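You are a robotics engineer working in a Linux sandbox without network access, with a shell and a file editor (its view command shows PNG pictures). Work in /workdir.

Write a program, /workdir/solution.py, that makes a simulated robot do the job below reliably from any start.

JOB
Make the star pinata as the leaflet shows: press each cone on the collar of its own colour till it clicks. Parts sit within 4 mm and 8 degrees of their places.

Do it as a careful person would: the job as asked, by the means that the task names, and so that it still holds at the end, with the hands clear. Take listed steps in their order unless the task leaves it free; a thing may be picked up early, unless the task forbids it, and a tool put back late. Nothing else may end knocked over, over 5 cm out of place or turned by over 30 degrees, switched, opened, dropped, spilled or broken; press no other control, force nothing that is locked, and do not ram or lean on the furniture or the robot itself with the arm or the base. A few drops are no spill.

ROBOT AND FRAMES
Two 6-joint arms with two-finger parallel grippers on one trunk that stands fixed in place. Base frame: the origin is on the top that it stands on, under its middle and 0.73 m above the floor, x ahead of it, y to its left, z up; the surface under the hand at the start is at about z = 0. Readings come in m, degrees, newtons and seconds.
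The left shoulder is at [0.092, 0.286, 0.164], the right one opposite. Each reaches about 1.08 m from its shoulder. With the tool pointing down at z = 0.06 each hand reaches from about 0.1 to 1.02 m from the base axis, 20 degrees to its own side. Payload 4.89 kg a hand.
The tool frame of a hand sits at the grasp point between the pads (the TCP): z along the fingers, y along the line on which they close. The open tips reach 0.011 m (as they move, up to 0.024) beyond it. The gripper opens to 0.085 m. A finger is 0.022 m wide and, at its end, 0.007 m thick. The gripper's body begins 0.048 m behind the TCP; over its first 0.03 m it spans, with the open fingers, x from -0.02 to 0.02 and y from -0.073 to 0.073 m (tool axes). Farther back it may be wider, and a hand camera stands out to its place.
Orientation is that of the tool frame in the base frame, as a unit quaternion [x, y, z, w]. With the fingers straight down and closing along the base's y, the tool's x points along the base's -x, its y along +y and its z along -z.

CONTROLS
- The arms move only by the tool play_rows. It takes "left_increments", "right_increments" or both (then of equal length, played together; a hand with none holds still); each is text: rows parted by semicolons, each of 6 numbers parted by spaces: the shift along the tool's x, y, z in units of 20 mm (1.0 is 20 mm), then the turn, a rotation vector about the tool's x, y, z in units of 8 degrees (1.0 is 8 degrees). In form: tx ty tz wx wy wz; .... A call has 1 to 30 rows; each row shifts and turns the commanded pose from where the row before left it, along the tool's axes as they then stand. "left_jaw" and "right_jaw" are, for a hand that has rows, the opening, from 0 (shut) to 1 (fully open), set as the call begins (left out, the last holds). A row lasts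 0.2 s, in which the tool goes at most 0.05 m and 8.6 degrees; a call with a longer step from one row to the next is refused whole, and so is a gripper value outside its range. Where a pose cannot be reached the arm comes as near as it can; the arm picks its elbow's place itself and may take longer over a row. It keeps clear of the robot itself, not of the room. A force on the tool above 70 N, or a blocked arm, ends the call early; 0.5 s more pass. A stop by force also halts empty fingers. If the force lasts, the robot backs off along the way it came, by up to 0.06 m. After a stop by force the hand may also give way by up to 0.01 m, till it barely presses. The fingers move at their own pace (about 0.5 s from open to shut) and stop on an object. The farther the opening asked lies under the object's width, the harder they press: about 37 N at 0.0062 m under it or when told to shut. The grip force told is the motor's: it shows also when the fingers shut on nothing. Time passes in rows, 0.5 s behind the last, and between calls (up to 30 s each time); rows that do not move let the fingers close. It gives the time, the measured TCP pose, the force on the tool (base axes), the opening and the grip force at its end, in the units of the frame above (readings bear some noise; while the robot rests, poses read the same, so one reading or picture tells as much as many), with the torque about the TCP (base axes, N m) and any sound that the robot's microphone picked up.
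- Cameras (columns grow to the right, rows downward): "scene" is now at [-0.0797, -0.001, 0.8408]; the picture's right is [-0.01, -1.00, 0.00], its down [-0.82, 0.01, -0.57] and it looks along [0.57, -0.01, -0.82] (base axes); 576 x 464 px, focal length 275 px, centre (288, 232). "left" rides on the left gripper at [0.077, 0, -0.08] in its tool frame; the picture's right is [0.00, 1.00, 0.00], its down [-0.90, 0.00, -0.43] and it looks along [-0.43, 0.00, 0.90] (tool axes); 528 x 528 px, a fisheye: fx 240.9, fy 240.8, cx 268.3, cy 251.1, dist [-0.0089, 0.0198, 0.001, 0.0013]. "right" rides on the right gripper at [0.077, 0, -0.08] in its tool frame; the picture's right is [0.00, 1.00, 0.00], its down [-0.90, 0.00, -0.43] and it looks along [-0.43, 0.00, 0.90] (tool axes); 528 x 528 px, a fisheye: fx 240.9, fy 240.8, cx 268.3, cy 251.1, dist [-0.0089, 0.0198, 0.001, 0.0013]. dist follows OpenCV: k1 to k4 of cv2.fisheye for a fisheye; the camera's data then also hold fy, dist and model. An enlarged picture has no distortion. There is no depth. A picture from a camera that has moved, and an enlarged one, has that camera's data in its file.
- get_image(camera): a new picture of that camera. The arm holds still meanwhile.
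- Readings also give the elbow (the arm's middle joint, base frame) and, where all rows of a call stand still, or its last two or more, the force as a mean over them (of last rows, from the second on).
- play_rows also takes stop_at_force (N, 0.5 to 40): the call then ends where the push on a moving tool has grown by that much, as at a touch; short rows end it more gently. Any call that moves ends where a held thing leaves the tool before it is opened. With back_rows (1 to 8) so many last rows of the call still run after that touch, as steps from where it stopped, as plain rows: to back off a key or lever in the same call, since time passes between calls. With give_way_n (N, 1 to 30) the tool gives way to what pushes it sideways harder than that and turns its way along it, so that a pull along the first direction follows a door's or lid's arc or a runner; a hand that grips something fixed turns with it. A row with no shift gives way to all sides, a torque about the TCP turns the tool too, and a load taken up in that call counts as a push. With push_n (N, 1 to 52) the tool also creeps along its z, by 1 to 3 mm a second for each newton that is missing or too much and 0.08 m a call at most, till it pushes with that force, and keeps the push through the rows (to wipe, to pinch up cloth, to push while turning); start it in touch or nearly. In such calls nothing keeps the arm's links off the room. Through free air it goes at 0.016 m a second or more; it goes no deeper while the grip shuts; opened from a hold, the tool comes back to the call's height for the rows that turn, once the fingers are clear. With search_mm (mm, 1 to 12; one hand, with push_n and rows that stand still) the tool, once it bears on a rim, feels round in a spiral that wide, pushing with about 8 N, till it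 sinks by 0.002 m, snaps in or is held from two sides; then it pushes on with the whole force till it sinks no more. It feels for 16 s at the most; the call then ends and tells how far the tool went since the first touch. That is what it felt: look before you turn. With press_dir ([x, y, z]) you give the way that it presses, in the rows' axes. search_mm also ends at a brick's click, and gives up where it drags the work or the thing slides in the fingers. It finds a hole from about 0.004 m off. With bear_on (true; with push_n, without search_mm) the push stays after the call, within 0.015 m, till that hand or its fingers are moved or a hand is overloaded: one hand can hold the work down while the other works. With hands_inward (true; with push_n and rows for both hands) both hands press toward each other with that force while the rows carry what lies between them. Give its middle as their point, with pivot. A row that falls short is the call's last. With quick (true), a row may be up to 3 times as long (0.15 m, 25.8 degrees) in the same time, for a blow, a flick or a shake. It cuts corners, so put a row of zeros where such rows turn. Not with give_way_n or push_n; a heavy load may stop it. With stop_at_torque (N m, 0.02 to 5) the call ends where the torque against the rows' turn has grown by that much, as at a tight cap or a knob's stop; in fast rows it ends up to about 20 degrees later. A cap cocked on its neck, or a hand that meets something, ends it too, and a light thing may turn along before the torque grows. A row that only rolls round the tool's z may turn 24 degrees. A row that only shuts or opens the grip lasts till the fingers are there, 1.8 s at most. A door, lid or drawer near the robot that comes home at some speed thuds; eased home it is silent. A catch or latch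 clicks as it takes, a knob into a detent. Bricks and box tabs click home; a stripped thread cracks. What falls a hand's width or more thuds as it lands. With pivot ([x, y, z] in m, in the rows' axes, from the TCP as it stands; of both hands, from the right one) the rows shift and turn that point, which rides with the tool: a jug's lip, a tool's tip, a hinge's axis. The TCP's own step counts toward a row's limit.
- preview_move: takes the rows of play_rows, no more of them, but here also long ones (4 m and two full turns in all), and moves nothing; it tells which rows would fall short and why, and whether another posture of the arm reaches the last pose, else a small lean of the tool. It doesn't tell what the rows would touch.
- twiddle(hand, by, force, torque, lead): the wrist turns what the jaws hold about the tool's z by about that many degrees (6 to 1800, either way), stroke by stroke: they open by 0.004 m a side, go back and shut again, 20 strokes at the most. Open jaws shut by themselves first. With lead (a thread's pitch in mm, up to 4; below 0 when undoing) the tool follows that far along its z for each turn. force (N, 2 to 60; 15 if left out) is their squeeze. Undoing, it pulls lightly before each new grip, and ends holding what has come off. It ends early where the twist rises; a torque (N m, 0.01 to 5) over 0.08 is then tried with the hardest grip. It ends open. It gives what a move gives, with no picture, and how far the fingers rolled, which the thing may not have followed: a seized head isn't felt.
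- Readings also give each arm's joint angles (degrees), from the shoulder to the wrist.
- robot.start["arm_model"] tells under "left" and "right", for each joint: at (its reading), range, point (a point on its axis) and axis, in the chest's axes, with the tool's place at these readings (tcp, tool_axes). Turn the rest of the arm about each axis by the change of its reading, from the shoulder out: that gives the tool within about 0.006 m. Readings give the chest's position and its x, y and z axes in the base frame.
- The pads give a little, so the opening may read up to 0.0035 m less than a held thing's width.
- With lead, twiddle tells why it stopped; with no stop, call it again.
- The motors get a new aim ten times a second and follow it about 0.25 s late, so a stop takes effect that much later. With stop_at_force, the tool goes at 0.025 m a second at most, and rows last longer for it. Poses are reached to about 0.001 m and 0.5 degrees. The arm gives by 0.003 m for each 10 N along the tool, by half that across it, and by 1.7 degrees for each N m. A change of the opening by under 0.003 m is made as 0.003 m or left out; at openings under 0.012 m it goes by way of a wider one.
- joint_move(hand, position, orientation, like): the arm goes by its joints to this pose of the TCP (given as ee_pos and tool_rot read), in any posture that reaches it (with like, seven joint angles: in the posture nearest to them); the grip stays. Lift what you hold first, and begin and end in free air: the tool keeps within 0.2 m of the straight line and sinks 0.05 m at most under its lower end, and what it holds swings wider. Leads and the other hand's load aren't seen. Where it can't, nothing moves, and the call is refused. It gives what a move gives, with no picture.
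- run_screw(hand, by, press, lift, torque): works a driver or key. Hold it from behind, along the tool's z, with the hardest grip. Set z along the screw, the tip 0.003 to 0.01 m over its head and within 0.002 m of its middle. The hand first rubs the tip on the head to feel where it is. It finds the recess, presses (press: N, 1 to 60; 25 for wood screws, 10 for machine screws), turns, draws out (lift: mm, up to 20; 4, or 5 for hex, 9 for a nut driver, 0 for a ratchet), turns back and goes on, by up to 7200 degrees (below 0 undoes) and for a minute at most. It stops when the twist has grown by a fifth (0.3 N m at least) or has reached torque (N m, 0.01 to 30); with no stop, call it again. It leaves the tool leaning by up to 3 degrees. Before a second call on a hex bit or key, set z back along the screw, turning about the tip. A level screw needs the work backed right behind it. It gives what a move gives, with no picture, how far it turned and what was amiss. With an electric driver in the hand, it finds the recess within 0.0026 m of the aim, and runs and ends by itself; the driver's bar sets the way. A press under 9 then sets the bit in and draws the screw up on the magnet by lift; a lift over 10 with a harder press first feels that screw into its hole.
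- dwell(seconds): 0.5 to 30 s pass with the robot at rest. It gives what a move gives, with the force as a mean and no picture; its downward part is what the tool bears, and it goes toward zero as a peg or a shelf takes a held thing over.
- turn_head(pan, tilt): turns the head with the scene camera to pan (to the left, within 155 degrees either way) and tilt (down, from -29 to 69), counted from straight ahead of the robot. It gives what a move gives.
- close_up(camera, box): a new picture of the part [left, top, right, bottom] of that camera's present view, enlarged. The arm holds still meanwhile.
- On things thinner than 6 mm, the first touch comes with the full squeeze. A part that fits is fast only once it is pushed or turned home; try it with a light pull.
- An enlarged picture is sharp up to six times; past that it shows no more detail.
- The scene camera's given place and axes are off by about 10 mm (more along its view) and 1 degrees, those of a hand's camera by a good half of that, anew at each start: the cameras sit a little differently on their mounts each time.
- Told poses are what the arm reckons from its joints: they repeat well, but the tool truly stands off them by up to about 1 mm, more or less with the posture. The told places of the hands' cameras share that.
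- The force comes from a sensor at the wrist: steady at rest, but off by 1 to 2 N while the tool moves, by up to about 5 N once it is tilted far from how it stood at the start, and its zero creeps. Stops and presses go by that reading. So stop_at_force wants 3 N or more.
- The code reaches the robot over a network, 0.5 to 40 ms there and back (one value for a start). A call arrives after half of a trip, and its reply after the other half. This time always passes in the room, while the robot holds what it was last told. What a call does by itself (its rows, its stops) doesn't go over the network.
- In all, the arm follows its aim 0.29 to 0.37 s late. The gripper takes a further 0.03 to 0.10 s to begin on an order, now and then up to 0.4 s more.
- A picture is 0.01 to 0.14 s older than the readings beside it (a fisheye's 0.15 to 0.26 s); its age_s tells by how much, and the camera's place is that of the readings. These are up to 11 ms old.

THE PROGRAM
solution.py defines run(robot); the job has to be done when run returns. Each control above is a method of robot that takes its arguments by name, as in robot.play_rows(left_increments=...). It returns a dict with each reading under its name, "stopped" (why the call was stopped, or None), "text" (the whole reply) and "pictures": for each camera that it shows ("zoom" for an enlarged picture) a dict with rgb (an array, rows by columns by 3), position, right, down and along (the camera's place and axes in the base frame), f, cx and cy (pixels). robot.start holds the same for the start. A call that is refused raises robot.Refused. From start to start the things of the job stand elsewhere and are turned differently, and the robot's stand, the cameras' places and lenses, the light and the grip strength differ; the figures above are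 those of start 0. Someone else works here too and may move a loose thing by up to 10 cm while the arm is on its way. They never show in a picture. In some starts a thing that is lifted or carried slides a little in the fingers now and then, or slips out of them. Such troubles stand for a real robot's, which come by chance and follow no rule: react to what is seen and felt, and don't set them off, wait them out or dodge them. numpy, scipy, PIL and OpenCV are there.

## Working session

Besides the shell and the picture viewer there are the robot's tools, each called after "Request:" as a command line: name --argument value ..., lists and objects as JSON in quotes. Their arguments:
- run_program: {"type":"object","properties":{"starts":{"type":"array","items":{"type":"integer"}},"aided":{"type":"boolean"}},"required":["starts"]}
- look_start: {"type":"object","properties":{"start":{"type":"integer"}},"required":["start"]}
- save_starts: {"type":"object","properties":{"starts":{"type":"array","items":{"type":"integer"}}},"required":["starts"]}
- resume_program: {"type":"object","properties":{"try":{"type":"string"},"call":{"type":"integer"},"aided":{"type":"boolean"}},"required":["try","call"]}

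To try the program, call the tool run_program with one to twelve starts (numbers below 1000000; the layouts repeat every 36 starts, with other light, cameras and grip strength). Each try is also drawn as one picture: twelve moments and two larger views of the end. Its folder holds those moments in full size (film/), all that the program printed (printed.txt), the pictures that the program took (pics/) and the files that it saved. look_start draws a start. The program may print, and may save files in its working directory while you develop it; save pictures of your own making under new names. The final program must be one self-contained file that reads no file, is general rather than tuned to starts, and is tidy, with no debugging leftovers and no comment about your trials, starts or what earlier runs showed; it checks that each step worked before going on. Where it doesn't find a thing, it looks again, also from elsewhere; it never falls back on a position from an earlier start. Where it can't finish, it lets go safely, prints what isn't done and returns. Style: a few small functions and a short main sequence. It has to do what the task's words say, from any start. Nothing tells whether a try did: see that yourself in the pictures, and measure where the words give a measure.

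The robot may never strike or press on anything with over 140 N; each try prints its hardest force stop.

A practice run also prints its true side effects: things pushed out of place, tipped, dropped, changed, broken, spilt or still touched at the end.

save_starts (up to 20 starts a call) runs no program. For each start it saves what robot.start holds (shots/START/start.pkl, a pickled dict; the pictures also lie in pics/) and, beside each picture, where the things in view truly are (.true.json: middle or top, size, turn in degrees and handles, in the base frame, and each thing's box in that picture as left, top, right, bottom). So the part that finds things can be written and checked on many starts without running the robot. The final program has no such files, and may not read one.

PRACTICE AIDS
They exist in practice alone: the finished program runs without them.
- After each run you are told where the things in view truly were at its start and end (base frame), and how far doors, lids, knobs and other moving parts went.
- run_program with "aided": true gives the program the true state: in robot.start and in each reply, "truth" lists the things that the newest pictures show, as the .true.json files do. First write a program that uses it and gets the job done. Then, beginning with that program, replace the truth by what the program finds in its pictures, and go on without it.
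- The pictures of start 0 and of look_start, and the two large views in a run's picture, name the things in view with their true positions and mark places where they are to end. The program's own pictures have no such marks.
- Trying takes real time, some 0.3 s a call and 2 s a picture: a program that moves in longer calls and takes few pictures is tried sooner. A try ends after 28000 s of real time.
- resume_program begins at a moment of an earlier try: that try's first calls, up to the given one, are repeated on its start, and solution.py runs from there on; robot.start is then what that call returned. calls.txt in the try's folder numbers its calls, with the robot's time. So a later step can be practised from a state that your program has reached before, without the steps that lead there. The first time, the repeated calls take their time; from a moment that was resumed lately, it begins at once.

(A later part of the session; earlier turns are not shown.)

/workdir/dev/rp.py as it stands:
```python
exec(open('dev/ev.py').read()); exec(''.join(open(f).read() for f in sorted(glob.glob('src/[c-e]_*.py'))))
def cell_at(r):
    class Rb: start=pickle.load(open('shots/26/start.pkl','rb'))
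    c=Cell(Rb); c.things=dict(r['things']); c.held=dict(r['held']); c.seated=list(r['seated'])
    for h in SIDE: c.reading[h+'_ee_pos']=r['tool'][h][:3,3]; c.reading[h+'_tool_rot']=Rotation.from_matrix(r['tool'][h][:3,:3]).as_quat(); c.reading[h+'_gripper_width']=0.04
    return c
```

```bash
cd /workdir && cat dev/hooks.py dev/sum.py dev/ev.py dev/ed.py; ls dev runs | tr '\n' ' '
```

```text
# ================================================================ development hooks
import sys, pickle, time, traceback
_log=open('debug.txt','w'); _rec=[]; _S=dict(truth={},n=0,cell=None)
def L(*a): print('%5.0f'%_S['cell'].reading['t'],*a,file=_log,flush=True)
def _f(v,k=1000,d=1): return '('+','.join('%.*f'%(d,x*k) for x in np.ravel(v))+')'
class _Proxy:
    def __init__(s,r): s._r=r; s.start=r.start; s.Refused=r.Refused
    def __getattr__(s,n):
        def call(**k):
            o=getattr(s._r,n)(**k); _S['n']+=1
            if o.get('truth'): _S['truth']={t['name'].replace(' cone','').replace('pinata ',''):t for t in o['truth']}
            x={k2:v for k2,v in o.items() if not any(k2.startswith(p) for p in ['left_','right_','chest','head ','head','pictures','stopped','text','truth']) and k2 not in('t','stops so far') and 'allow' not in k2 and v!=''}
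            if o.get('heard'): x['heard']=o['heard']
            if o['stopped'] or (x and x!=_S.get('x')): L('   #%d'%_S['n'],str(o['stopped']).split('; the comm')[0],x)
            _S['x']=x
            return o
        return call
_photo=Cell.photo
def photo(self,camera,points=None):
    p=_photo(self,camera,points); p.idx=len(_rec); p.who=sys._getframe(1).f_code.co_name
    _rec.append(dict(who=p.who,camera=camera,data={k:v for k,v in p.data.items() if k!='rgb'},mount=self.mounts[camera],truth=_S['truth'],things=dict(self.things),seated=list(self.seated),held=dict(self.held),tool={h:self.tool(h) for h in SIDE},fits=[],call=_S['n']))
    return p
Cell.photo=photo
def _err(name,pose):
    t=_S['truth'].get(name)
    if not t: return ''
    if name in ORDER:
        e=placed(pose,np.array([0.0104,0,0]))-t['centre']
        return 'err%s tilt %.1f/%s'%(_f(e),np.degrees(np.arccos(pose[2,0])),t.get('tilt'))
    return 'err%s yaw %.1f'%(_f((pose[:3,3]-t['centre'])[:3 if name=='ball' else 2]),wrapped(heading(pose)-t['yaw']+(0 if name=='ball' else 90)))
_fit=fit
def fit(picture,parts,guess,spread):
    pose,share=_fit(picture,parts,guess,spread); name=parts[0][0] if len(parts)==1 and parts[0][2] is FOIL else 'ball'
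    _rec[picture.idx]['fits'].append((name,[(c,s,"FOIL" if sh is FOIL else "COLLAR" if sh is COLLAR else "FLANK") for c,s,sh in parts],guess,spread,pose,share))
    if sys._getframe(1).f_code.co_name not in('spot','<genexpr>','<listcomp>'):
        d=inv(guess)@pose
        L('  fit p%d'%picture.idx,picture.who,name,'%.2f'%share,'moved',_f(d[:3,3]),_f(Rotation.from_matrix(d[:3,:3]).as_rotvec(degrees=True),1),_err(name,pose))
    return pose,share
_spot=spot
def spot(cell,picture,name,*a,**k):
    pose=_spot(cell,picture,name,*a,**k); sh=[round(float(f[5]),2) for f in _rec[picture.idx]['fits'] if f[0]==name]
    if picture.who!='survey' or pose is None or name=='pink' and not cell.seated: L('  spot p%d'%picture.idx,picture.who,name,sh,None if pose is None else _f(pose[:3,3],1000,0)+' %.0f '%heading(pose)+_err(name,pose))
    return pose
spot.__name__='spot'
def _trace(n):
    f=globals()[n]
    def g(cell,*a,**k):
        L(n,*[x for x in a if isinstance(x,str)],'#%d'%_S['n'])
        try: r=f(cell,*a,**k)
        except Trouble as t: L('  TROUBLE in',n,t); raise
        if n=='grasp': L('  width',cell.opening(a[0]),cell.reading[a[0]+'_gripper_force'],'off',_f(cell.tool(a[0])[:3,3]-a[1][:3,3]),'F',cell.force(a[0]))
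        if n=='calibrate':
            for c,m in cell.mounts.items(): L('  mount',c,_f(m[:3,3]),_f(Rotation.from_matrix(m[:3,:3]).as_rotvec(degrees=True),1,2))
            L('  ball',_err('ball',cell.things['ball']))
        return r
    globals()[n]=g
for _n in ['calibrate','grasp','carry_leaflet','pick_up','put_aside','turn_ball','hold_ball','line_up','push_home','check_seat','fit_cone','recover']: _trace(_n)
_shift=Cell.shift
def shift(self,hand,by,step=0.02):
    r=_shift(self,hand,by,step); who=sys._getframe(1).f_code.co_name
    if who in('push_home','relax'): L('   ',who,_f(self.tool(hand)[:3,3]),'F',self.force(hand),'other',self.force(OTHER[hand]),'w',self.opening(hand),self.reading[hand+'_gripper_force'])
    return r
Cell.shift=shift
_init=Cell.__init__
def init(self,robot): _init(self,robot); _S['cell']=self
Cell.__init__=init
_run=run
def run(robot):
    t0=time.time()
    try: _run(_Proxy(robot))
    except Exception: L(traceback.format_exc()); raise
    finally:
        L('END calls',_S['n'],'pictures',len(_rec),'real %.0f'%(time.time()-t0)); pickle.dump(_rec,open('rec.pkl','wb'))
import sys,glob,re
for d in sorted(glob.glob('runs/%s*'%sys.argv[1]),key=lambda d:int(d.split('start')[1])):
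    try: L=open(d+'/debug.txt').read().split('\n')
    except FileNotFoundError: print(d,'no debug'); continue
    snaps=[];out=[];prev=None;last=''
    for i,l in enumerate(L):
        if "'snap'" in l:
            m=re.search(r'F \[([^\]]*)\]',L[i+1]) 
            snaps.append('%.0f'%max(abs(float(v)) for v in m.group(1).split()) if m else '?')
            continue
        if 'TROUBLE' in l:
            k=l[:5]+l.split('TROUBLE in ')[1].split(' ',1)[1]
            if k!=prev: out.append(l[:130])
            prev=k
        elif re.match(r' *\d+ +#\d+ ',l) and 'None {}' not in l and 'changed by as much' not in l: out.append(l[:170])
        elif 'Error' in l or 'Traceback' in l: out.append(l[:170])
        elif 'END' in l: last=l
    print('==',d[5:],'snaps',' '.join(snaps),'|',last.strip())
    n=int(sys.argv[2]) if len(sys.argv)>2 else 8
    for l in out[:n]: print(l)
    if len(out)>n: print('   ... %d more'%(len(out)-n))
import sys, json, pickle, time, os
src=open('src/a_shapes.py').read()+open('src/b_vision.py').read()
exec(src)
from PIL import Image
def truth(i):
    T={}
    for c in ['scene','left','right']:
        for t in json.load(open(f'shots/{i}/pics/000_{c}.true.json'))['things']: T[t['name'].replace(' cone','').replace('pinata ','')]=t
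    return T
def draw(pic,items,scale=1):
    im=np.ascontiguousarray(pic.data['rgb']).copy()
    if scale!=1: im=cv2.resize(im,None,fx=scale,fy=scale,interpolation=cv2.INTER_CUBIC)
    dot=lambda p,c: cv2.circle(im,tuple(int(v) for v in np.round((p+0.5)*scale-0.5).clip(-9,9999)),1,c,-1)
    for name,pose,seated in items:
        if name in('leaflet','board'):
            for col,P,w in marks_of(name,()):
                if w>0:
                    for p in pic.pixels(placed(pose,P)): dot(p,(255,0,0) if col!='table' else (0,255,0))
            continue
        try: pts,px,n,real=find_edges(pic,parts_of(name,seated),pose,0.002)
        except Trouble: continue
        for p,q,r in zip(pic.pixels(placed(pose,pts)),px,real):
            dot(p,(255,255,255) if r else (0,0,0))
            if r and norm(p-q)>1: dot(q,(0,255,255))
    return im
import glob
def records(run):
    d=glob.glob('runs/%s*'%run)[0]; R=pickle.load(open(d+'/rec.pkl','rb'))
    fs=[f for f in sorted(glob.glob(d+'/pics/*.png'),key=lambda f:int(os.path.basename(f).split('_')[0])) if not os.path.basename(f).startswith('000')]
    assert len(fs)==len(R),(len(fs),len(R))
    for r,f in zip(R,fs): r['file']=f
    return R
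def pic_of(r): return Picture({**r['data'],'rgb':np.array(Image.open(r['file']).convert('RGB'))},r['mount'])
def sheet(ims,cols,size=640,out='m.png'):
    W=Image.new('RGB',(cols*size,size*((len(ims)+cols-1)//cols)))
    for i,m in enumerate(ims):
        m=Image.fromarray(m); k=size/max(m.size); W.paste(m.resize((int(m.size[0]*k),int(m.size[1]*k)),Image.LANCZOS),(size*(i%cols),size*(i//cols)))
    W.save(out)
def drawfits(r,scale=2):
    pic=pic_of(r); im=cv2.resize(pic.data['rgb'],None,fx=scale,fy=scale,interpolation=cv2.INTER_CUBIC)
    dot=lambda p,c: cv2.circle(im,tuple(int(v) for v in np.round((p+0.5)*scale-0.5).clip(-9,9999)),2,c,-1)
    best={}
    for f in r['fits']:
        if f[0] not in best or f[5]>best[f[0]][5]: best[f[0]]=f
    for name,parts,guess,spread,pose,share in best.values():
        pts,px,n,real=find_edges(pic,[(c,s,shp(foil)) for c,s,foil in parts],pose,0.003)[:4]
        for p,q,ok in zip(pic.pixels(placed(pose,pts)),px,real):
            dot(p,(255,255,255) if ok else (0,0,0))
            if ok and norm(p-q)>1: dot(q,(0,255,255))
    cv2.putText(im,'%s %s'%(os.path.basename(r['file']),r['who']),(5,30),0,1,(255,255,0),2)
    return im
def shp(f): return globals()[f] if isinstance(f,str) else FOIL if f else COLLAR
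import glob
def sub(old,new,count=1):
    hits=[f for f in sorted(glob.glob('/workdir/src/*.py')) if old in open(f).read()]
    assert len(hits)==1,(hits,old)
    s=open(hits[0]).read(); assert count!=1 or s.count(old)==1,(s.count(old),old)
    open(hits[0],'w').write(s.replace(old,new))
def fn(name,new):
    """replace a top-level def or a method"""
    import re
    for f in sorted(glob.glob('/workdir/src/*.py')):
        s=open(f).read(); m=re.search(r'^( *)def %s\('%name,s,re.M)
        if m:
            ind=len(m.group(1)); lines=s[m.start():].split('\n'); n=1
            while n<len(lines) and (not lines[n].strip() or len(lines[n])-len(lines[n].lstrip())>ind): n+=1
            while not lines[n-1].strip(): n-=1
            open(f,'w').write(s[:m.start()]+new.strip('\n')+'\n'+'\n'.join(lines[n:])); return
    raise KeyError(name)
dev: base.py build.sh clr.py clr2.py col.py depth.py e1.py e2.py e3.py e4.py e5.py ed.py ev.py fake.py geo1.py geo2.py hooks.py kin.py layouts.pkl leaf.py mklay.py mont.py refit.py rp.py show.py sum.py t1.py x26.npy  runs: 002_start1 004_start0 005_start26 006_start26 007_start26 008_start26 009_start26 010_start26 011_start26 012_start1 013_start26 014_start26 015_start26 016_start26 017_start0 017_start26 017_start3 018_start1 018_start10 018_start17 018_start19 018_start2 018_start22 018_start24 018_start3 018_start35 018_start5 018_start7 018_start9 019_start17 020_start17 021_start17 022_start17 022_start53 022_start89 
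```

View /workdir/start0/pics/000_scene.png

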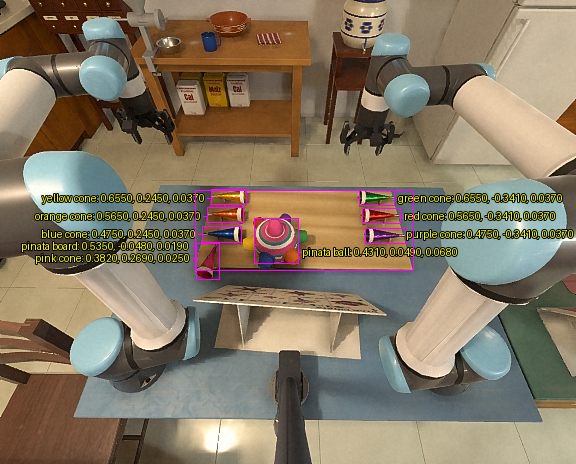

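```bash
cd /workdir && for r in 018_start17 022_start17 022_start53 022_start89; do echo "== $r"; grep -n -A14 'pick_up .* pink' runs/$r/debug.txt | cut -c1-170 | head -34; done
```

```text
== 018_start17
20:   52 pick_up left pink #21
21-   63   spot p11 look_at pink [0.95, 1.0] (582,-21,46) -81 err(4.3,-36.2,18.1) tilt 92.6/98
22-   66   spot p12 look_at pink [1.0, 0.43] (581,-2,29) 101 err(-0.2,2.7,0.3) tilt 97.3/98
23-   70   spot p13 look_at pink [0.95, 0.45] (581,-3,29) 101 err(0.3,1.8,1.6) tilt 94.9/98
24-   70 grasp left #28
25-   77   width 0.0307 24.2 off (-0.3,0.6,1.6) F [-1.1  0.5  5.4]
26-   80   fit p14 pick_up pink 0.48 moved (1.3,-0.9,-1.4) (0.0,-3.4,1.6) err(0.4,3.0,0.7) tilt 91.2/98
27-   80 put_aside left #33
28-   90    #36 stopped in row 9 (left hand): the force on the tool changed by as much as was asked {}
29-  103 hold_ball right blue #39
30-  103 turn_ball right #39
31-  107   spot p15 look_at ball [0.85] (440,-71,68) -148 err(-0.8,0.4,0.3) yaw -0.6
32-  107 grasp right #41
33-  113   width 0.0463 39.3 off (0.6,0.1,0.5) F [ 0.7 -1.1  2.6]
34-  130   spot p16 look_at ball [0.87] (613,-49,68) -31 err(-0.1,-0.2,-0.1) yaw -0.7
--
232:  560 pick_up left pink #293
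233-  569   spot p65 look_at pink [0.96, 0.38] (446,437,14) 5 err(0.0,0.9,-4.3) tilt 96.3/98
234-  571   spot p66 look_at pink [0.97, 0.38] (445,437,14) 5 err(-0.3,0.8,-3.7) tilt 96.2/98
235-  571 grasp left #297
236-  578   width 0.036 31.9 off (1.7,0.6,4.8) F [ 1.5  0.6 12.7]
237-  580   fit p67 pick_up pink 0.97 moved (-0.2,0.8,-1.2) (0.0,-1.2,-1.0) err(-0.4,0.8,-4.7) tilt 95.6/98
238-  580 line_up left #302
239-  589   fit p68 line_up pink 0.90 moved (0.7,-1.0,2.6) (0.0,0.8,0.3) err(1.7,-2.3,0.9) tilt 0.4/2
240-  589   fit p69 line_up ball 0.58 moved (-1.3,0.9,2.0) (-0.1,-0.2,-0.3) err(0.1,0.1,-1.4) yaw -0.3
241-  591 push_home left #307
242-  591    #308 stopped in row 10 (left hand): the force on the tool changed by as much as was asked {}
243-  595     push_home (609.6,-37.8,191.5) F [0.3 0.9 5.6] other [-0.6  0.6  0.3] w 0.0367 28.9
244-  596     push_home (609.6,-37.9,191.2) F [0.4 0.4 9.6] other [-0.8  1.   0.3] w 0.0367 29.0
245-  597     push_home (609.5,-38.1,190.6) F [ 1.2 -0.6 15.5] other [-0.7  0.7  0.3] w 0.0367 28.8
246-  598     push_home (609.6,-38.2,190.1) F [ 0.7 -2.1 18.4] other [-0.5  0.5  0.4] w 0.0367 28.9
--
289:  672 pick_up left pink #360
290-  677   spot p75 look_at pink [0.28, 0.56] (636,391,44) 23 err(-24.9,-9.3,26.9) tilt 91.2/98
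== 022_start17
25:   85 pick_up left pink #35
26-   96   spot p13 look_at pink [0.94, 0.94] (582,-21,46) -83 err(3.9,-36.5,18.0) tilt 92.9/98
27-  105   spot p14 look_at pink [0.65, 0.28] (584,-30,56) 101 err(3.2,-24.8,28.1) tilt 97.4/98
28-  107   spot p15 look_at pink [0.51, 0.15] (588,-47,65) 101 err(7.5,-41.8,37.3) tilt 91.6/98
29-  110   spot p16 look_at pink [0.32, 0.8] (582,-8,36) 101 err(0.9,-3.0,7.1) tilt 102.5/98
30:  110   TROUBLE in pick_up the pink cone does not keep still
31-  110   TROUBLE in fit_cone the pink cone does not keep still
32-  110 recover #45
33-  117 fit_cone pink #48
34-  117   spot p17 survey pink [0.67, 0.45] (574,-1,36) 104 err(-7.6,3.8,8.8) tilt 92.0/98
35:  117 pick_up left pink #49
36-  123   spot p18 look_at pink [0.97, 0.39] (581,-4,28) 101 err(-0.1,0.9,0.0) tilt 97.9/98
37-  123 grasp left #51
38-  128    #54 None {'heard': 'crack'}
39-  129   width 0.0324 36.6 off (-0.2,-0.4,0.4) F [0.  0.9 0.7]
40-  132   fit p19 pick_up pink 0.82 moved (-5.6,1.0,-8.7) (-0.0,-6.1,-0.3) err(0.0,-5.7,-6.4) tilt 91.9/98
41-  132 put_aside left #56
42:  150 pick_up left pink #61
43-  155   spot p20 look_at pink [0.97, 0.38] (614,370,13) 7 err(-0.5,0.2,-5.3) tilt 95.0/97
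44-  158   spot p21 look_at pink [0.96, 0.37] (615,371,11) 7 err(0.1,0.8,-6.5) tilt 94.1/97
45-  158 grasp left #65
46-  159    #67 stopped in row 9 (left hand): the force on the tool changed by as much as was asked {}
47-  165   width 0.036 24.9 off (0.0,0.2,10.7) F [-0.5 -0.3 -0.2]
48-  167   fit p22 pick_up pink 0.95 moved (-1.5,0.2,1.1) (-0.0,0.8,-0.5) err(-1.1,0.8,-5.0) tilt 94.9/97
49-  167 line_up left #71
50-  176   fit p23 line_up pink 0.98 moved (-4.4,-0.5,2.4) (-0.0,4.7,1.0) err(2.4,-3.9,0.4) tilt 4.8/7
51-  176   fit p24 line_up ball 0.95 moved (1.0,0.9,-0.3) (-0.1,0.0,0.0) err(0.2,-0.3,-0.8) yaw -0.5
52-  178   fit p25 line_up pink 0.95 moved (-0.4,-0.2,1.7) (-0.0,1.1,-0.1) err(1.6,-3.0,-0.1) tilt 1.6/2
53-  178   fit p26 line_up ball 0.95 moved (-0.3,-0.0,-0.1) (0.0,0.0,-0.0) err(0.4,-0.1,-0.9) yaw -0.5
54-  179 push_home left #79
55-  179    #80 stopped in row 9 (left hand): the force on the tool changed by as much as was asked {}
56-  183     push_home (436.8,-63.0,198.8) F [-1.1 -0.6  5.3] other [-0.8  0.7 -0.2] w 0.0341 17.2
== 022_start53
20:   51 pick_up left pink #21
21-   57   spot p11 look_at pink [0.37, 0.96] (581,-4,28) 102 err(-0.1,0.6,-0.4) tilt 98.5/98
22-   57 grasp left #23
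23-   64   width 0.034 33.4 off (0.1,0.3,-0.3) F [-3.2 -2.1 -1.6]
24-   66   fit p12 pick_up pink 0.98 moved (-3.2,-0.1,-4.7) (0.0,-4.6,-0.1) err(-0.3,-3.1,-3.7) tilt 93.9/98
25-   66 put_aside left #28
26:   84 pick_up left pink #33
27-   89   spot p13 look_at pink [0.97, 0.32] (607,400,17) -6 err(0.8,0.3,-1.5) tilt 97.0/98
28-   91   spot p14 look_at pink [0.96, 0.35] (607,400,14) -7 err(0.8,0.1,-3.8) tilt 96.3/98
29-   91 grasp left #37
30-   97   width 0.0363 30.8 off (1.1,0.4,4.7) F [ 1.8  1.2 15. ]
31-  100   fit p15 pick_up pink 0.97 moved (-0.5,1.3,-0.3) (0.0,-0.0,-1.2) err(0.1,1.1,-3.6) tilt 96.3/98
32-  100 line_up left #42
33-  109   fit p16 line_up pink 1.00 moved (0.9,0.1,2.7) (0.0,1.1,0.2) err(1.3,-1.2,0.9) tilt 1.3/2
34-  109   fit p17 line_up ball 0.76 moved (1.8,0.3,0.4) (0.0,-0.1,-0.1) err(-0.5,-0.5,0.2) yaw -0.1
35-  111 push_home left #47
36-  111    #48 stopped in row 11 (left hand): the force on the tool changed by as much as was asked {}
37-  115     push_home (438.8,-64.1,187.7) F [-3.4 -3.2  3. ] other [-1.4  0.6  0. ] w 0.0373 33.2
38-  116     push_home (438.8,-64.1,187.5) F [-3.7 -4.  10.7] other [-1.1  0.1  0.3] w 0.0373 32.9
39-  117     push_home (438.7,-64.1,187.3) F [-3.8 -4.6 16.3] other [-1.5  0.7 -0.1] w 0.0373 33.9
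40-  119     push_home (438.6,-64.5,187.2) F [-3.7 -3.  21.5] other [-1.2  0.1  0.2] w 0.0373 32.9
--
88:  205 pick_up left pink #106
89-  211   spot p23 look_at pink [0.93, 0.31] (602,385,13) 0 err(0.6,0.6,-4.7) tilt 95.7/98
90-  211 grasp left #108
91-  212    #110 stopped in row 10 (left hand): the force on the tool changed by as much as was asked {}
92-  217   width 0.0361 24.5 off (1.5,0.2,6.7) F [ 1.4  0.4 14.9]
93-  220   fit p24 pick_up pink 0.92 moved (-0.6,0.8,1.5) (0.0,0.6,-1.1) err(0.0,0.8,-3.8) tilt 96.2/98
94-  220 line_up left #113
95-  229   fit p25 line_up pink 0.98 moved (0.5,0.3,2.3) (0.0,1.7,0.1) err(1.4,-0.8,1.4) tilt 1.7/2
96-  229   fit p26 line_up ball 0.72 moved (1.6,0.0,0.6) (-0.0,0.0,-0.1) err(-0.9,-0.6,0.4) yaw -0.0
97-  230   fit p27 line_up pink 0.97 moved (0.2,0.1,0.1) (0.0,0.0,-0.1) err(1.0,-1.6,1.9) tilt 0.6/0
98-  230   fit p28 line_up ball 0.69 moved (-0.0,0.2,0.1) (0.0,0.0,-0.1) err(-0.8,-0.8,0.5) yaw -0.1
99-  232 push_home left #121
== 022_start89
25:   84 pick_up left pink #35
26-   90   spot p13 look_at pink [0.93, 0.31] (582,-5,28) 101 err(1.0,0.3,-0.2) tilt 98.3/98
27-   90 grasp left #37
28-   96   width 0.0359 27.8 off (-0.9,-1.2,0.1) F [ 0.  -1.1  0.3]
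29-   98   fit p14 pick_up pink 0.95 moved (-1.7,1.0,-1.4) (0.0,-1.6,-0.4) err(0.9,-1.8,-1.5) tilt 96.7/98
30-   98 put_aside left #42
31:  116 pick_up left pink #47
32-  121   spot p15 look_at pink [0.99, 0.35] (605,374,17) 7 err(0.7,0.1,-0.8) tilt 96.8/98
33-  121 grasp left #49
34-  128   width 0.0372 27.6 off (0.6,0.1,0.7) F [ 0.7 -1.7  2.7]
35-  130   fit p16 pick_up pink 0.97 moved (-1.2,-0.2,-0.4) (0.0,0.1,0.2) err(-0.1,-0.1,-1.3) tilt 96.9/98
36-  130 line_up left #54
37-  139   fit p17 line_up pink 0.93 moved (0.4,0.4,1.1) (-0.0,1.6,0.0) err(0.2,-0.1,-0.2) tilt 1.9/1
38-  139   fit p18 line_up ball 0.95 moved (1.0,0.8,-1.1) (-0.0,-0.0,0.0) err(1.1,-0.9,-1.2) yaw -0.4
39-  141   fit p19 line_up pink 0.97 moved (-0.0,0.3,-0.4) (-0.0,0.3,-0.0) err(0.8,-0.1,-0.2) tilt 0.5/0
40-  141   fit p20 line_up ball 0.93 moved (-0.2,0.2,0.1) (0.0,-0.0,-0.1) err(1.3,-1.0,-1.0) yaw -0.4
41-  142 push_home left #62
42-  146     push_home (438.4,-66.3,186.7) F [-0.9  0.4  8.8] other [-2.2  2.7  0.9] w 0.038 28.6
43-  147     push_home (438.5,-66.0,185.9) F [-2.2  0.9 12.1] other [-2.5  3.1  0.6] w 0.038 28.7
44-  147    #66 None {'heard': 'snap'}
45-  149     push_home (437.7,-65.7,185.3) F [-3.7  1.1 19.7] other [-2.5  3.2  0.3] w 0.038 29.2
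```

```bash
cd /workdir && ls runs/022_start17; head -c 1500 runs/022_start17/calls.txt; echo; grep -h -B1 ' width ' runs/018_*/debug.txt | grep width | awk '{print $3, $4}' | sort -n | awk '{printf "%s@%s ", $1*1000, $2} END {print ""}'
```

```text
calls.txt
debug.txt
film
film.png
pics
printed.txt
rec.pkl
solution.py
1 0.1 s get_image
2 0.2 s close_up
3 6.7 s close_up
4 12.4 s play_rows
5 17.9 s play_rows
6 17.9 s close_up
7 22.0 s play_rows
8 22.1 s close_up
9 26.2 s play_rows
10 26.2 s close_up
11 30.9 s play_rows
12 35.2 s play_rows
13 39.5 s play_rows
14 39.5 s close_up
15 43.5 s play_rows
16 43.5 s close_up
17 47.3 s play_rows
18 47.4 s close_up
19 51.3 s play_rows
20 51.3 s get_image
21 51.5 s get_image
22 56.5 s play_rows
23 61.0 s play_rows
24 62.4 s play_rows
25 65.1 s play_rows
26 67.2 s play_rows
27 68.4 s play_rows
28 70.5 s play_rows
29 71.8 s play_rows
30 73.9 s play_rows
31 75.7 s play_rows
32 80.3 s play_rows
33 84.8 s play_rows
34 84.8 s get_image
35 84.9 s close_up
36 91.1 s play_rows
37 95.8 s play_rows
38 95.8 s close_up
39 100.4 s play_rows
40 104.7 s play_rows
41 104.7 s close_up
42 106.8 s play_rows
43 106.9 s close_up
44 109.6 s play_rows
45 109.6 s close_up
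46 111.2 s play_rows
47 113.1 s play_rows
48 117.4 s play_rows
49 117.5 s close_up
50 123.4 s play_rows
51 123.5 s close_up
52 125.1 s play_rows
53 127.8 s play_rows
54 129.4 s play_rows
55 131.9 s play_rows
56 132.0 s close_up
57 138.2 s play_rows
58 141.0 s play_rows
59 142.7 s play_rows
60 144.6 s play_rows
61 150.3 s play_rows
62 155.4 s play_rows
63 155.5 s close_up
64 157.5 s play_rows
65 157.6 s close_up
66 159.2 s play_rows
67 161.5 s play_rows
68 162.8 s play_rows
69 164.7 s play_rows
70 167.2 s play_rows
71 167.2 s close_up
72 171.9 s play_rows
73 176.2 s play_rows
74 176.2 s close_up
75 176.3 s get_i
2.6@39.0 2.6@39.0 2.6@39.2 2.6@39.8 2.8@22.5 2.8@22.9 2.8@35.4 2.8@35.8 2.9@22.8 2.9@35.5 2.9@35.6 3.2@25.5 3.2@28.6 3.3@39.7 30.7@24.2 34.7@18.2 35.1@16.1 35.1@16.3 35.1@16.7 35.2@24.7 35.3@16.9 35.3@17.1 35.3@17.6 35.3@18.5 35.3@18.8 35.3@19.4 35.3@21.7 35.3@23.9 35.3@24.1 35.3@24.5 35.5@24.0 35.5@24.5 35.5@24.7 35.5@24.8 35.5@24.9 35.6@19.0 35.6@19.6 35.6@20.0 35.6@20.1 35.6@22.5 35.6@22.6 35.6@24.9 35.6@25.0 35.7@17.6 35.7@19.8 35.7@19.8 35.9@17.1 35.9@17.7 35.9@18.4 35.9@25.5 36@19.0 36@19.4 36@19.6 36@19.7 36@19.9 36@21.4 36@21.5 36@21.6 36@21.7 36@22.8 36@27.4 36@31.4 36@31.9 36.1@19.6 36.3@22.9 36.3@23.0 36.3@23.1 36.3@23.6 36.3@25.6 36.4@15.4 36.4@19.4 36.4@22.8 36.4@23.4 36.4@23.5 36.4@23.6 36.4@23.9 36.4@23.9 36.4@25.0 36.5@27.6 36.7@23.2 36.7@24.3 36.7@25.5 36.7@26.8 36.7@27.6 36.8@15.8 36.8@23.6 36.8@24.0 36.9@20.8 36.9@21.0 36.9@26.3 36.9@26.5 36.9@28.2 36.9@28.7 37.1@25.7 37.1@26.1 37.1@30.5 37.2@27.0 37.2@28.3 37.4@30.8 37.6@24.2 37.6@27.4 37.6@29.3 37.6@31.0 37.7@25.9 37.7@28.2 37.9@27.3 37.9@27.6 38@21.2 38@28.7 38@29.1 38.7@26.4 39.3@42.8 43.9@25.6 43.9@33.7 43.9@34.0 44.3@25.8 44.3@29.1 44.3@29.8 44.4@18.4 44.4@27.6 44.4@27.9 44.4@41.6 44.5@26.2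 44.5@26.9 44.6@26.1 44.6@29.0 44.7@25.8 44.7@26.3 44.7@28.8 44.8@16.0 44.8@18.6 44.8@30.0 44.8@31.4 44.8@31.5 44.8@31.5 44.8@33.3 44.9@25.9 44.9@26.0 44.9@28.5 44.9@28.5 44.9@32.5 45@28.9 45.1@28.4 45.1@28.8 45.1@29.2 45.1@29.2 45.1@29.5 45.1@42.6 45.2@22.4 45.2@25.6 45.2@31.2 45.2@31.2 45.2@31.3 45.2@31.3 45.2@31.4 45.2@31.9 45.2@32.0 45.2@32.1 45.2@32.5 45.2@32.7 45.2@34.5 45.2@35.1 45.2@38.4 45.2@38.9 45.4@32.0 45.5@23.7 45.5@26.5 45.5@27.0 45.6@21.2 45.6@21.5 45.6@21.7 45.6@23.3 45.6@26.5 45.6@28.5 45.6@28.5 45.6@29.1 45.6@29.4 45.6@29.6 45.6@31.6 45.6@31.7 45.6@35.8 45.6@38.9 45.6@39.1 45.6@41.6 45.6@41.9 45.7@31.6 45.7@32.3 45.9@27.5 46@23.5 46@24.1 46@25.5 46@25.8 46@35.7 46.1@25.8 46.1@29.2 46.1@29.7 46.2@30.9 46.2@30.9 46.3@26.4 46.3@26.4 46.3@27.2 46.3@39.3 46.4@24.4 46.4@25.2 46.4@28.3 46.4@29.1 46.4@29.2 46.4@30.0 46.4@36.2 46.4@36.7 46.4@37.3 46.4@37.4 46.5@27.1 46.5@27.9 46.5@40.0 46.5@41.6 46.7@32.3 46.7@33.0 46.7@33.8 46.8@26.4 46.8@26.8 46.8@32.0 46.8@32.7 46.8@37.6 46.8@37.8 46.8@39.1 46.8@41.0 46.8@41.2 46.9@33.0 46.9@42.7 47.1@30.0 47.1@33.8 47.2@38.5 47.2@43.7 47.2@44.4 47.3@28.7 47.3@29.3 47.3@40.8 47.5@33.6 47.5@41.9 47.6@26.8 47.6@32.4 47.6@32.7 47.7@29.5 47.7@30.3 
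```

```bash
cd /workdir && cat dev/depth.py; for r in 019_start17 020_start17 021_start17; do echo "== $r"; tail -n 40 runs/$r/solution.py | grep -v '^$' | cut -c1-200 | tail -n 26; cut -c1-150 runs/$r/printed.txt | head -30; done
```

```text
exec(open('dev/rp.py').read())
import re
for d in sorted(glob.glob('runs/%s*'%sys.argv[1])):
    R=records(d[5:]); txt=open(d+'/debug.txt').read()
    if 'fit_cone pink' not in txt: continue
    txt=txt[txt.index('fit_cone pink'):]
    for m in list(re.finditer(r'fit p(\d+) line_up ball[^\n]*\n[^\n]*push_home (?:left|right)[^\n]*\n((?:[^\n]*(?:     push_home|#\d+ (?:None|stopped))[^\n]*\n)+)',txt))[:4]:
        r=R[int(m.group(1))]; T=r['tool'][list(r['held'])[0]]; cone=np.array(r['truth']['pink']['centre']); ball=np.array(r['truth']['ball']['centre'])
        rows=[(np.array(eval(a))/1000,np.array(b.split(),float)) for a,b in re.findall(r'push_home (\([^)]*\)) F \[([^\]]*)\]',m.group(2))]
        if rows: print(d[9:],'dir %.0f'%np.degrees(np.arctan2(T[1,2],T[0,2])),'roll %.0f'%((r['truth']['pink']['yaw']-r['truth']['ball']['yaw'])%360),' '.join('%.1f@%.0f'%(1000*(p[2]+cone[2]-T[2,3]),f[2]) for p,f in rows[:6]),'lat',(1000*(rows[0][0]+cone-T[:3,3]-ball))[:2].round(1),'snap' in m.group(2))
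== 019_start17
                risk = (np.maximum(0.02 - gaps, 0) ** 2).sum()
                best = min(best, (detour + risk, gaps.min(), path), key=lambda route: route[0])
        if best[1] < min(0, clear(start)) - 0.008:
            raise Trouble(f'the {hand} hand has no clear way')
        self.follow(hand, best[2], opening)
def choose(options, clearance, enough=0.015):
    """The first option with enough clearance, or else the one with the most."""
    return max(options, key=lambda option: min(clearance(option), enough))
def run(robot):
    robot.start.setdefault('pictures',{})
    c=Cell(robot); h='left'; T0=c.tool(h); idle=c.force(h)
    def truth():
        t={t['name']:t for t in robot.get_image(camera='left')['truth']}
        return t['pink cone'],t['pinata ball']
    p,b=truth(); print(p,b); ax=np.array(p['centre'])
    for turn in (0,-4,-8,-12,-16,-20,5,10,15,20,25):
        T=frame(ax,turn)@frame(-ax)@T0
        c.move(h,moved(T,-0.025*UP),0.01)
        c.feel(h,moved(T,-0.046*UP))
        for _ in range(3):
            if (c.force(h)-idle)[2]>8: break
            c.shift(h,-0.0015*UP)
        p,b=truth()
        print(turn,'tcp z %.1f'%(1000*c.tool(h)[2,3]),c.force(h),c.reading['left_moment'],p['centre'],p['yaw'],p['tilt'],'ball',b['centre'],b['yaw'],b['tilt'],c.heard)
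        if 'snap' in c.heard: break
        c.move(h,moved(T,-0.025*UP),0.01)
{'name': 'pink cone', 'centre': [0.613, -0.041, 0.237], 'size': [0.055, 0.055, 0.131], 'yaw': -177.0, 'tilt': 2, 'foot_top_z': [0.171, 0.304]} {'name'
0 tcp z 191.5 [-0.3 -0.7  7.3] [0.11, 0.06, -0.09] [0.612, -0.041, 0.201] -177.0 3 ball [0.614, -0.043, 0.068] 30.0 0 
-4 tcp z 192.8 [ 0.7 -1.3  9. ] [-0.03, 0.14, -0.16] [0.611, -0.04, 0.202] 179.0 4 ball [0.614, -0.044, 0.068] 29.0 0 
-8 tcp z 193.3 [ 1.  -1.3  9.1] [-0.02, 0.13, -0.2] [0.611, -0.04, 0.203] 175.0 4 ball [0.614, -0.043, 0.068] 29.0 0 
-12 tcp z 193.0 [ 0.9 -1.9  9.6] [0.02, 0.08, -0.15] [0.612, -0.04, 0.202] 171.0 4 ball [0.614, -0.043, 0.068] 29.0 0 
-16 tcp z 192.0 [ 0.9 -1.2  9.1] [0.0, 0.08, -0.2] [0.612, -0.04, 0.201] 167.0 3 ball [0.614, -0.043, 0.068] 30.0 0 
-20 tcp z 193.0 [3.6 0.9 6.2] [0.06, -0.18, -0.13] [0.612, -0.038, 0.202] 163.0 5 ball [0.614, -0.043, 0.068] 30.0 0 
5 tcp z 191.8 [ 1.6 -2.3  9.5] [-0.02, 0.19, -0.17] [0.612, -0.041, 0.201] -172.0 3 ball [0.614, -0.043, 0.068] 30.0 0 
10 tcp z 191.8 [ 2.4 -1.4  8.7] [0.05, 0.12, -0.16] [0.612, -0.041, 0.201] -167.0 2 ball [0.614, -0.043, 0.068] 31.0 0 
15 tcp z 192.5 [ 2.7 -1.2  9.9] [0.09, 0.14, -0.13] [0.612, -0.04, 0.202] -162.0 3 ball [0.614, -0.043, 0.068] 31.0 0 
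20 tcp z 192.4 [ 1.5 -1.2 10.3] [0.17, 0.2, -0.05] [0.611, -0.041, 0.202] -157.0 3 ball [0.614, -0.043, 0.068] 31.0 0 
25 tcp z 191.9 [ 1.6 -1.4  9.9] [0.17, 0.17, -0.07] [0.611, -0.041, 0.201] -152.0 3 ball [0.614, -0.043, 0.068] 30.0 0 
== 020_start17
        self.follow(hand, best[2], opening)
def choose(options, clearance, enough=0.015):
    """The first option with enough clearance, or else the one with the most."""
    return max(options, key=lambda option: min(clearance(option), enough))
def run(robot):
    robot.start.setdefault('pictures',{})
    c=Cell(robot); h='left'; T0=c.tool(h); idle=c.force(h)
    def show(tag):
        t={t['name']:t for t in robot.get_image(camera='left')['truth']}; p,b=t['pink cone'],t['pinata ball']
        print(tag,(1000*c.tool(h)[:3,3]).round(1),c.force(h),p['centre'],p['tilt'],'ball',b['centre'],b['tilt'],c.heard)
    def press(n):
        for _ in range(8):
            if (c.force(h)-idle)[2]>n or 'snap' in c.heard: break
            c.shift(h,-0.0015*UP)
    for mode in ('shift','rock'):
        c.move(h,moved(T0,-0.025*UP),0.01)
        c.feel(h,moved(T0,-0.046*UP)); press(7); show('down')
        T=moved(c.tool(h),-0.002*UP); pv=np.r_[0.613,-0.042,0.145]
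        for a in (0,90,180,270,0):
            d=np.array([np.cos(np.radians(a)),np.sin(np.radians(a)),0])
            G=moved(T,0.005*d) if mode=='shift' else frame(pv)@moved(np.eye(4),0,4*np.cross(UP,d))@frame(-pv)@T
            c.play(h,line(c.tool(h),G,0.005)); show('%s %d'%(mode,a))
        c.play(h,line(c.tool(h),T,0.005)); show('back')
        press(12); show('pressed')
        if 'snap' in c.heard: break
    press(25); show('end')
down [609.  -37.2 191.6] [ 0.1 -1.4  9.4] [0.612, -0.041, 0.201] 4 ball [0.614, -0.043, 0.068] 0 
shift 0 [612.1 -36.6 191.1] [-4.  -1.2 11.9] [0.615, -0.041, 0.201] 2 ball [0.615, -0.043, 0.069] 1 
shift 90 [609.9 -33.9 191.2] [-1.8 -5.8 16.1] [0.613, -0.038, 0.201] 3 ball [0.614, -0.042, 0.069] 1 
shift 180 [606.  -35.9 190.7] [ 4.4 -3.5 16.5] [0.609, -0.039, 0.2] 4 ball [0.613, -0.042, 0.069] 1 
shift 270 [609.  -38.8 189.5] [ 2.7  4.3 17.7] [0.612, -0.043, 0.199] 1 ball [0.613, -0.043, 0.068] 0 
shift 0 [611.2 -38.8 189.4] [-4.9  1.7 18.2] [0.616, -0.044, 0.199] 2 ball [0.614, -0.043, 0.068] 0 
back [610.1 -38.9 189.3] [ 0.2 -3.1 18.8] [0.614, -0.044, 0.199] 1 ball [0.614, -0.043, 0.068] 0 
pressed [610.1 -38.9 189.3] [ 0.2 -3.1 18.8] [0.614, -0.044, 0.199] 1 ball [0.614, -0.043, 0.068] 0 
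down [608.8 -35.7 189.4] [0.  1.2 9. ] [0.613, -0.04, 0.199] 1 ball [0.612, -0.04, 0.068] 0 
rock 0 [611.2 -35.8 189.7] [-2.2  1.1 15.4] [0.616, -0.04, 0.199] 3 ball [0.612, -0.04, 0.068] 0 
rock 90 [609.2 -33.9 188.7] [ 0.8 -2.4 19. ] [0.614, -0.039, 0.199] 2 ball [0.611, -0.04, 0.068] 0 
rock 180 [605.5 -35.3 188.3] [-0.4 -0.7 21.3] [0.609, -0.04, 0.199] 1 ball [0.611, -0.04, 0.068] 0 
rock 270 [608.1 -36.9 188.7] [-4.7  5.1 22.5] [0.611, -0.04, 0.199] 1 ball [0.612, -0.039, 0.068] 0 
rock 0 [611.6 -36.  188.3] [-5.8  3.8 23.6] [0.615, -0.039, 0.199] 2 ball [0.612, -0.039, 0.068] 0 
back [609.6 -35.7 187.5] [-0.6  3.7 24.7] [0.614, -0.04, 0.199] 1 ball [0.612, -0.04, 0.068] 0 
pressed [609.6 -35.7 187.5] [-0.6  3.7 24.7] [0.614, -0.04, 0.199] 1 ball [0.612, -0.04, 0.068] 0 
end [609.7 -35.7 187.5] [-2.5  4.  27.1] [0.614, -0.04, 0.199] 1 ball [0.612, -0.04, 0.068] 0 
== 021_start17
                risk = (np.maximum(0.02 - gaps, 0) ** 2).sum()
                best = min(best, (detour + risk, gaps.min(), path), key=lambda route: route[0])
        if best[1] < min(0, clear(start)) - 0.008:
            raise Trouble(f'the {hand} hand has no clear way')
        self.follow(hand, best[2], opening)
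def choose(options, clearance, enough=0.015):
    """The first option with enough clearance, or else the one with the most."""
    return max(options, key=lambda option: min(clearance(option), enough))
def run(robot):
    robot.start.setdefault('pictures',{})
    c=Cell(robot); h='left'; T0=c.tool(h); idle=c.force(h)
    def truth():
        t={t['name']:t for t in robot.get_image(camera='left')['truth']}
        return t['pink cone'],t['pinata ball']
    p,b=truth(); ax=np.array(b['centre']); T0=moved(T0,[0.002,-0.003,0])
    for turn in (0,-5,-10,-15,-20,-25,-30,-35,-40,-45,5,10,15):
        T=frame(ax,turn)@frame(-ax)@T0
        c.move(h,moved(T,-0.025*UP),0.01)
        c.feel(h,moved(T,-0.046*UP))
        for _ in range(4):
            if (c.force(h)-idle)[2]>7: break
            c.shift(h,-0.0015*UP)
        p,b=truth()
        print(turn,'tcp z %.1f'%(1000*c.tool(h)[2,3]),c.force(h),p['centre'],p['yaw'],p['tilt'],'ball',b['centre'],b['yaw'],c.heard)
        if 'snap' in c.heard: break
        c.move(h,moved(T,-0.025*UP),0.01)
0 tcp z 189.9 [0.3 1.3 8.5] [0.615, -0.045, 0.2] -177.0 1 ball [0.615, -0.044, 0.068] 30.0 
-5 tcp z 191.2 [1.  0.8 9.6] [0.615, -0.044, 0.201] 178.0 1 ball [0.615, -0.044, 0.068] 30.0 
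-10 tcp z 190.2 [ 0.7  1.5 10.4] [0.615, -0.044, 0.2] 173.0 0 ball [0.615, -0.044, 0.068] 30.0 
-15 tcp z 190.0 [ 0.6  0.8 10.2] [0.614, -0.044, 0.199] 168.0 1 ball [0.615, -0.044, 0.068] 30.0 
-20 tcp z 189.8 [-0.1  1.3  8.3] [0.614, -0.044, 0.199] 163.0 1 ball [0.614, -0.044, 0.068] 30.0 
-25 tcp z 190.4 [0.3 0.9 8.5] [0.615, -0.044, 0.2] 158.0 1 ball [0.615, -0.043, 0.068] 30.0 
-30 tcp z 190.8 [1.2 1.  8.2] [0.615, -0.044, 0.201] 153.0 1 ball [0.615, -0.043, 0.068] 30.0 
-35 tcp z 190.3 [0.3 1.7 8.2] [0.614, -0.044, 0.2] 148.0 1 ball [0.614, -0.043, 0.068] 29.0 
-40 tcp z 189.2 [-0.2  1.6  8.3] [0.615, -0.043, 0.199] 143.0 1 ball [0.615, -0.043, 0.068] 30.0 
-45 tcp z 192.5 [-0.4  1.2  8.6] [0.614, -0.043, 0.2] 138.0 0 ball [0.615, -0.043, 0.068] 30.0 
5 tcp z 191.2 [2.1 1.2 9.5] [0.614, -0.043, 0.199] -172.0 1 ball [0.614, -0.043, 0.068] 29.0 
10 tcp z 192.4 [0.9 0.9 8.2] [0.614, -0.043, 0.2] -167.0 0 ball [0.614, -0.043, 0.068] 30.0 
15 tcp z 193.8 [1.3 0.8 9. ] [0.614, -0.044, 0.202] -162.0 1 ball [0.614, -0.043, 0.068] 30.0 
```

```bash
cd /workdir && python3 dev/depth.py 018; python3 dev/depth.py 022; python3 dev/depth.py 017; sed -n '243,288p' runs/018_start17/debug.txt | cut -c1-140
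```

```text
start17 dir -57 roll 316 204.9@5 204.2@11 203.2@13 202.2@18 201.9@21 201.7@30 lat [-0.9  2.3] False
start17 dir -56 roll 315 204.0@4 203.4@10 202.5@14 202.0@18 201.8@25 201.7@30 lat [-1.2  1.1] False
start17 dir -56 roll 313 202.8@6 202.1@11 201.9@17 201.6@21 201.4@28 201.1@33 lat [-1.9  1.2] False
start53 dir -73 roll 209 197.7@3 197.5@11 197.3@16 197.2@22 196.8@29 196.6@34 lat [-0.1  0.2] False
start53 dir -73 roll 208 197.1@8 196.9@14 196.8@22 196.6@27 196.5@32 196.0@40 lat [ 0.6 -0.1] False
start53 dir -72 roll 207 197.0@6 196.8@14 196.6@19 196.4@27 196.2@32 196.1@37 lat [-0.3  0.2] False
start53 dir -70 roll 209 197.2@3 196.9@11 196.9@15 196.7@20 196.6@25 196.4@32 lat [-0.2  1. ] False
start89 dir -58 roll 314 197.0@9 196.2@12 195.6@20 lat [ 0.8 -1. ] True
  595     push_home (609.6,-37.8,191.5) F [0.3 0.9 5.6] other [-0.6  0.6  0.3] w 0.0367 28.9
  596     push_home (609.6,-37.9,191.2) F [0.4 0.4 9.6] other [-0.8  1.   0.3] w 0.0367 29.0
  597     push_home (609.5,-38.1,190.6) F [ 1.2 -0.6 15.5] other [-0.7  0.7  0.3] w 0.0367 28.8
  598     push_home (609.6,-38.2,190.1) F [ 0.7 -2.1 18.4] other [-0.5  0.5  0.4] w 0.0367 28.9
  600     push_home (609.6,-38.4,190.0) F [ 0.7  0.4 22.5] other [-0.5  0.5  0.3] w 0.0367 28.9
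  601     push_home (609.6,-38.4,189.8) F [ 0.1  0.2 29.1] other [-0.6  0.7  0.3] w 0.0367 28.9
  602     push_home (609.6,-38.4,189.6) F [ 0.3 -0.3 33.2] other [-0.6  0.9  0.5] w 0.0367 28.9
  604     push_home (609.5,-38.3,189.5) F [ 0.1  0.  38.6] other [-0.6  0.6  0.3] w 0.0367 29.0
  605     push_home (609.6,-38.6,189.2) F [ 0.4 -1.  42.9] other [-0.7  0.8  0.2] w 0.0367 28.7
  606     push_home (610.1,-38.7,188.6) F [ 1.  -1.3 45.8] other [-0.6  0.7  0.3] w 0.0372 29.1
  608     push_home (610.4,-38.7,188.0) F [ 3.7 -1.9 48.9] other [-0.4  0.8  0.4] w 0.0372 41.5
  609     push_home (610.4,-38.7,187.7) F [ 1.2 -0.7 53.9] other [-0.6  0.8  0.3] w 0.0372 41.9
  610     push_home (610.4,-38.6,187.5) F [ 2.7 -1.9 57.5] other [-0.6  0.9  0.4] w 0.0372 41.7
  611     relax (612.0,-39.6,187.9) F [ 0.7  2.4 26.5] other [-0.7  0.7  0.3] w 0.0372 41.7
  613     relax (612.4,-39.7,188.2) F [ 1.6  0.7 11.1] other [-0.6  0.6  0.5] w 0.0372 41.8
  614     relax (612.8,-39.6,188.2) F [-1.5  1.8  6.7] other [-0.5  0.7  0.3] w 0.0372 41.8
  615     relax (612.8,-39.8,188.3) F [0.7 1.2 1.4] other [-0.6  0.6  0.5] w 0.0372 42.0
  618 line_up left #326
  620   fit p70 line_up pink 0.89 moved (1.6,0.4,-0.9) (-0.0,0.9,1.2) err(1.9,-2.6,0.3) tilt 1.5/4
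  620   fit p71 line_up ball 0.54 moved (0.0,0.1,0.2) (-0.1,-0.2,-0.6) err(0.1,0.2,-1.2) yaw 0.1
  622 push_home left #330
  622    #331 stopped in row 6 (left hand): the force on the tool changed by as much as was asked {}
  625 line_up left #332
  627   fit p72 line_up pink 0.92 moved (-0.6,0.1,1.9) (-0.0,-2.1,0.1) err(1.2,-1.8,0.6) tilt 2.5/1
  627   fit p73 line_up ball 0.56 moved (0.3,0.0,0.1) (0.0,-0.1,0.1) err(0.3,0.4,-1.2) yaw 0.2
  628 push_home left #336
  628    #337 stopped in row 10 (left hand): the force on the tool changed by as much as was asked {}
  632     push_home (609.3,-39.1,189.5) F [0.2 0.1 5.4] other [-0.6  0.6  0.4] w 0.0372 41.0
  634     push_home (609.3,-39.2,189.3) F [ 0.1 -0.4  9.3] other [-0.4  0.9  0.3] w 0.0372 41.3
  635     push_home (609.1,-39.2,189.1) F [ 0.  -0.3 15.3] other [-0.6  0.5  0.2] w 0.0372 40.9
  636     push_home (609.0,-39.2,188.9) F [ 0.  -0.6 19. ] other [-0.7  0.7  0.4] w 0.0372 41.2
  638     push_home (609.0,-39.2,188.8) F [-0.4  2.  23.2] other [-0.6  0.7  0.4] w 0.0372 41.6
  639     push_home (609.0,-39.2,188.6) F [-0.4  1.8 29.8] other [-0.6  0.5  0.5] w 0.0372 41.1
  640     push_home (608.9,-39.2,188.7) F [-0.5  1.5 33.8] other [-0.5  0.6  0.3] w 0.0372 41.0
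  641     push_home (608.8,-39.3,188.5) F [-0.4  1.1 39.6] other [-0.4  0.9  0.4] w 0.0372 41.2
  642     push_home (608.6,-39.2,188.4) F [ 2.2 -2.2 43.9] other [-0.8  0.8  0.3] w 0.0372 41.2
  644     push_home (609.0,-39.4,187.9) F [ 0.5 -0.3 47.4] other [-0.5  0.7  0.3] w 0.0372 41.7
  645     push_home (608.8,-39.5,187.6) F [ 2.1 -0.1 52.8] other [-0.3  0.6  0.5] w 0.0372 41.5
  646     push_home (608.9,-39.6,187.0) F [ 0.6  0.  56.5] other [-0.5  0.3  0.3] w 0.0372 41.3
  648     relax (609.9,-39.8,187.3) F [ 2.   3.2 24.5] other [-0.6  0.6  0.3] w 0.0372 41.2
  649     relax (610.8,-40.5,187.7) F [1.7 1.5 9.4] other [-0.4  0.8  0.5] w 0.0372 41.8
  650     relax (611.2,-40.8,187.9) F [1.1 2.7 3. ] other [-0.4  0.7  0.5] w 0.0372 41.7
  653   TROUBLE in fit_cone the pink cone does not click
  653 recover #353
  653 put_aside left #353
  672 fit_cone pink #359Traceback (most recent call last):
  File "/workdir/dev/depth.py", line 8, in <module>
    r=R[int(m.group(1))]; T=r['tool'][list(r['held'])[0]]; cone=np.array(r['truth']['pink']['centre']); ball=np.array(r['truth']['ball']['centre'])
                                      ~~~~~~~~~~~~~~~^^^
IndexError: list index out of range
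```

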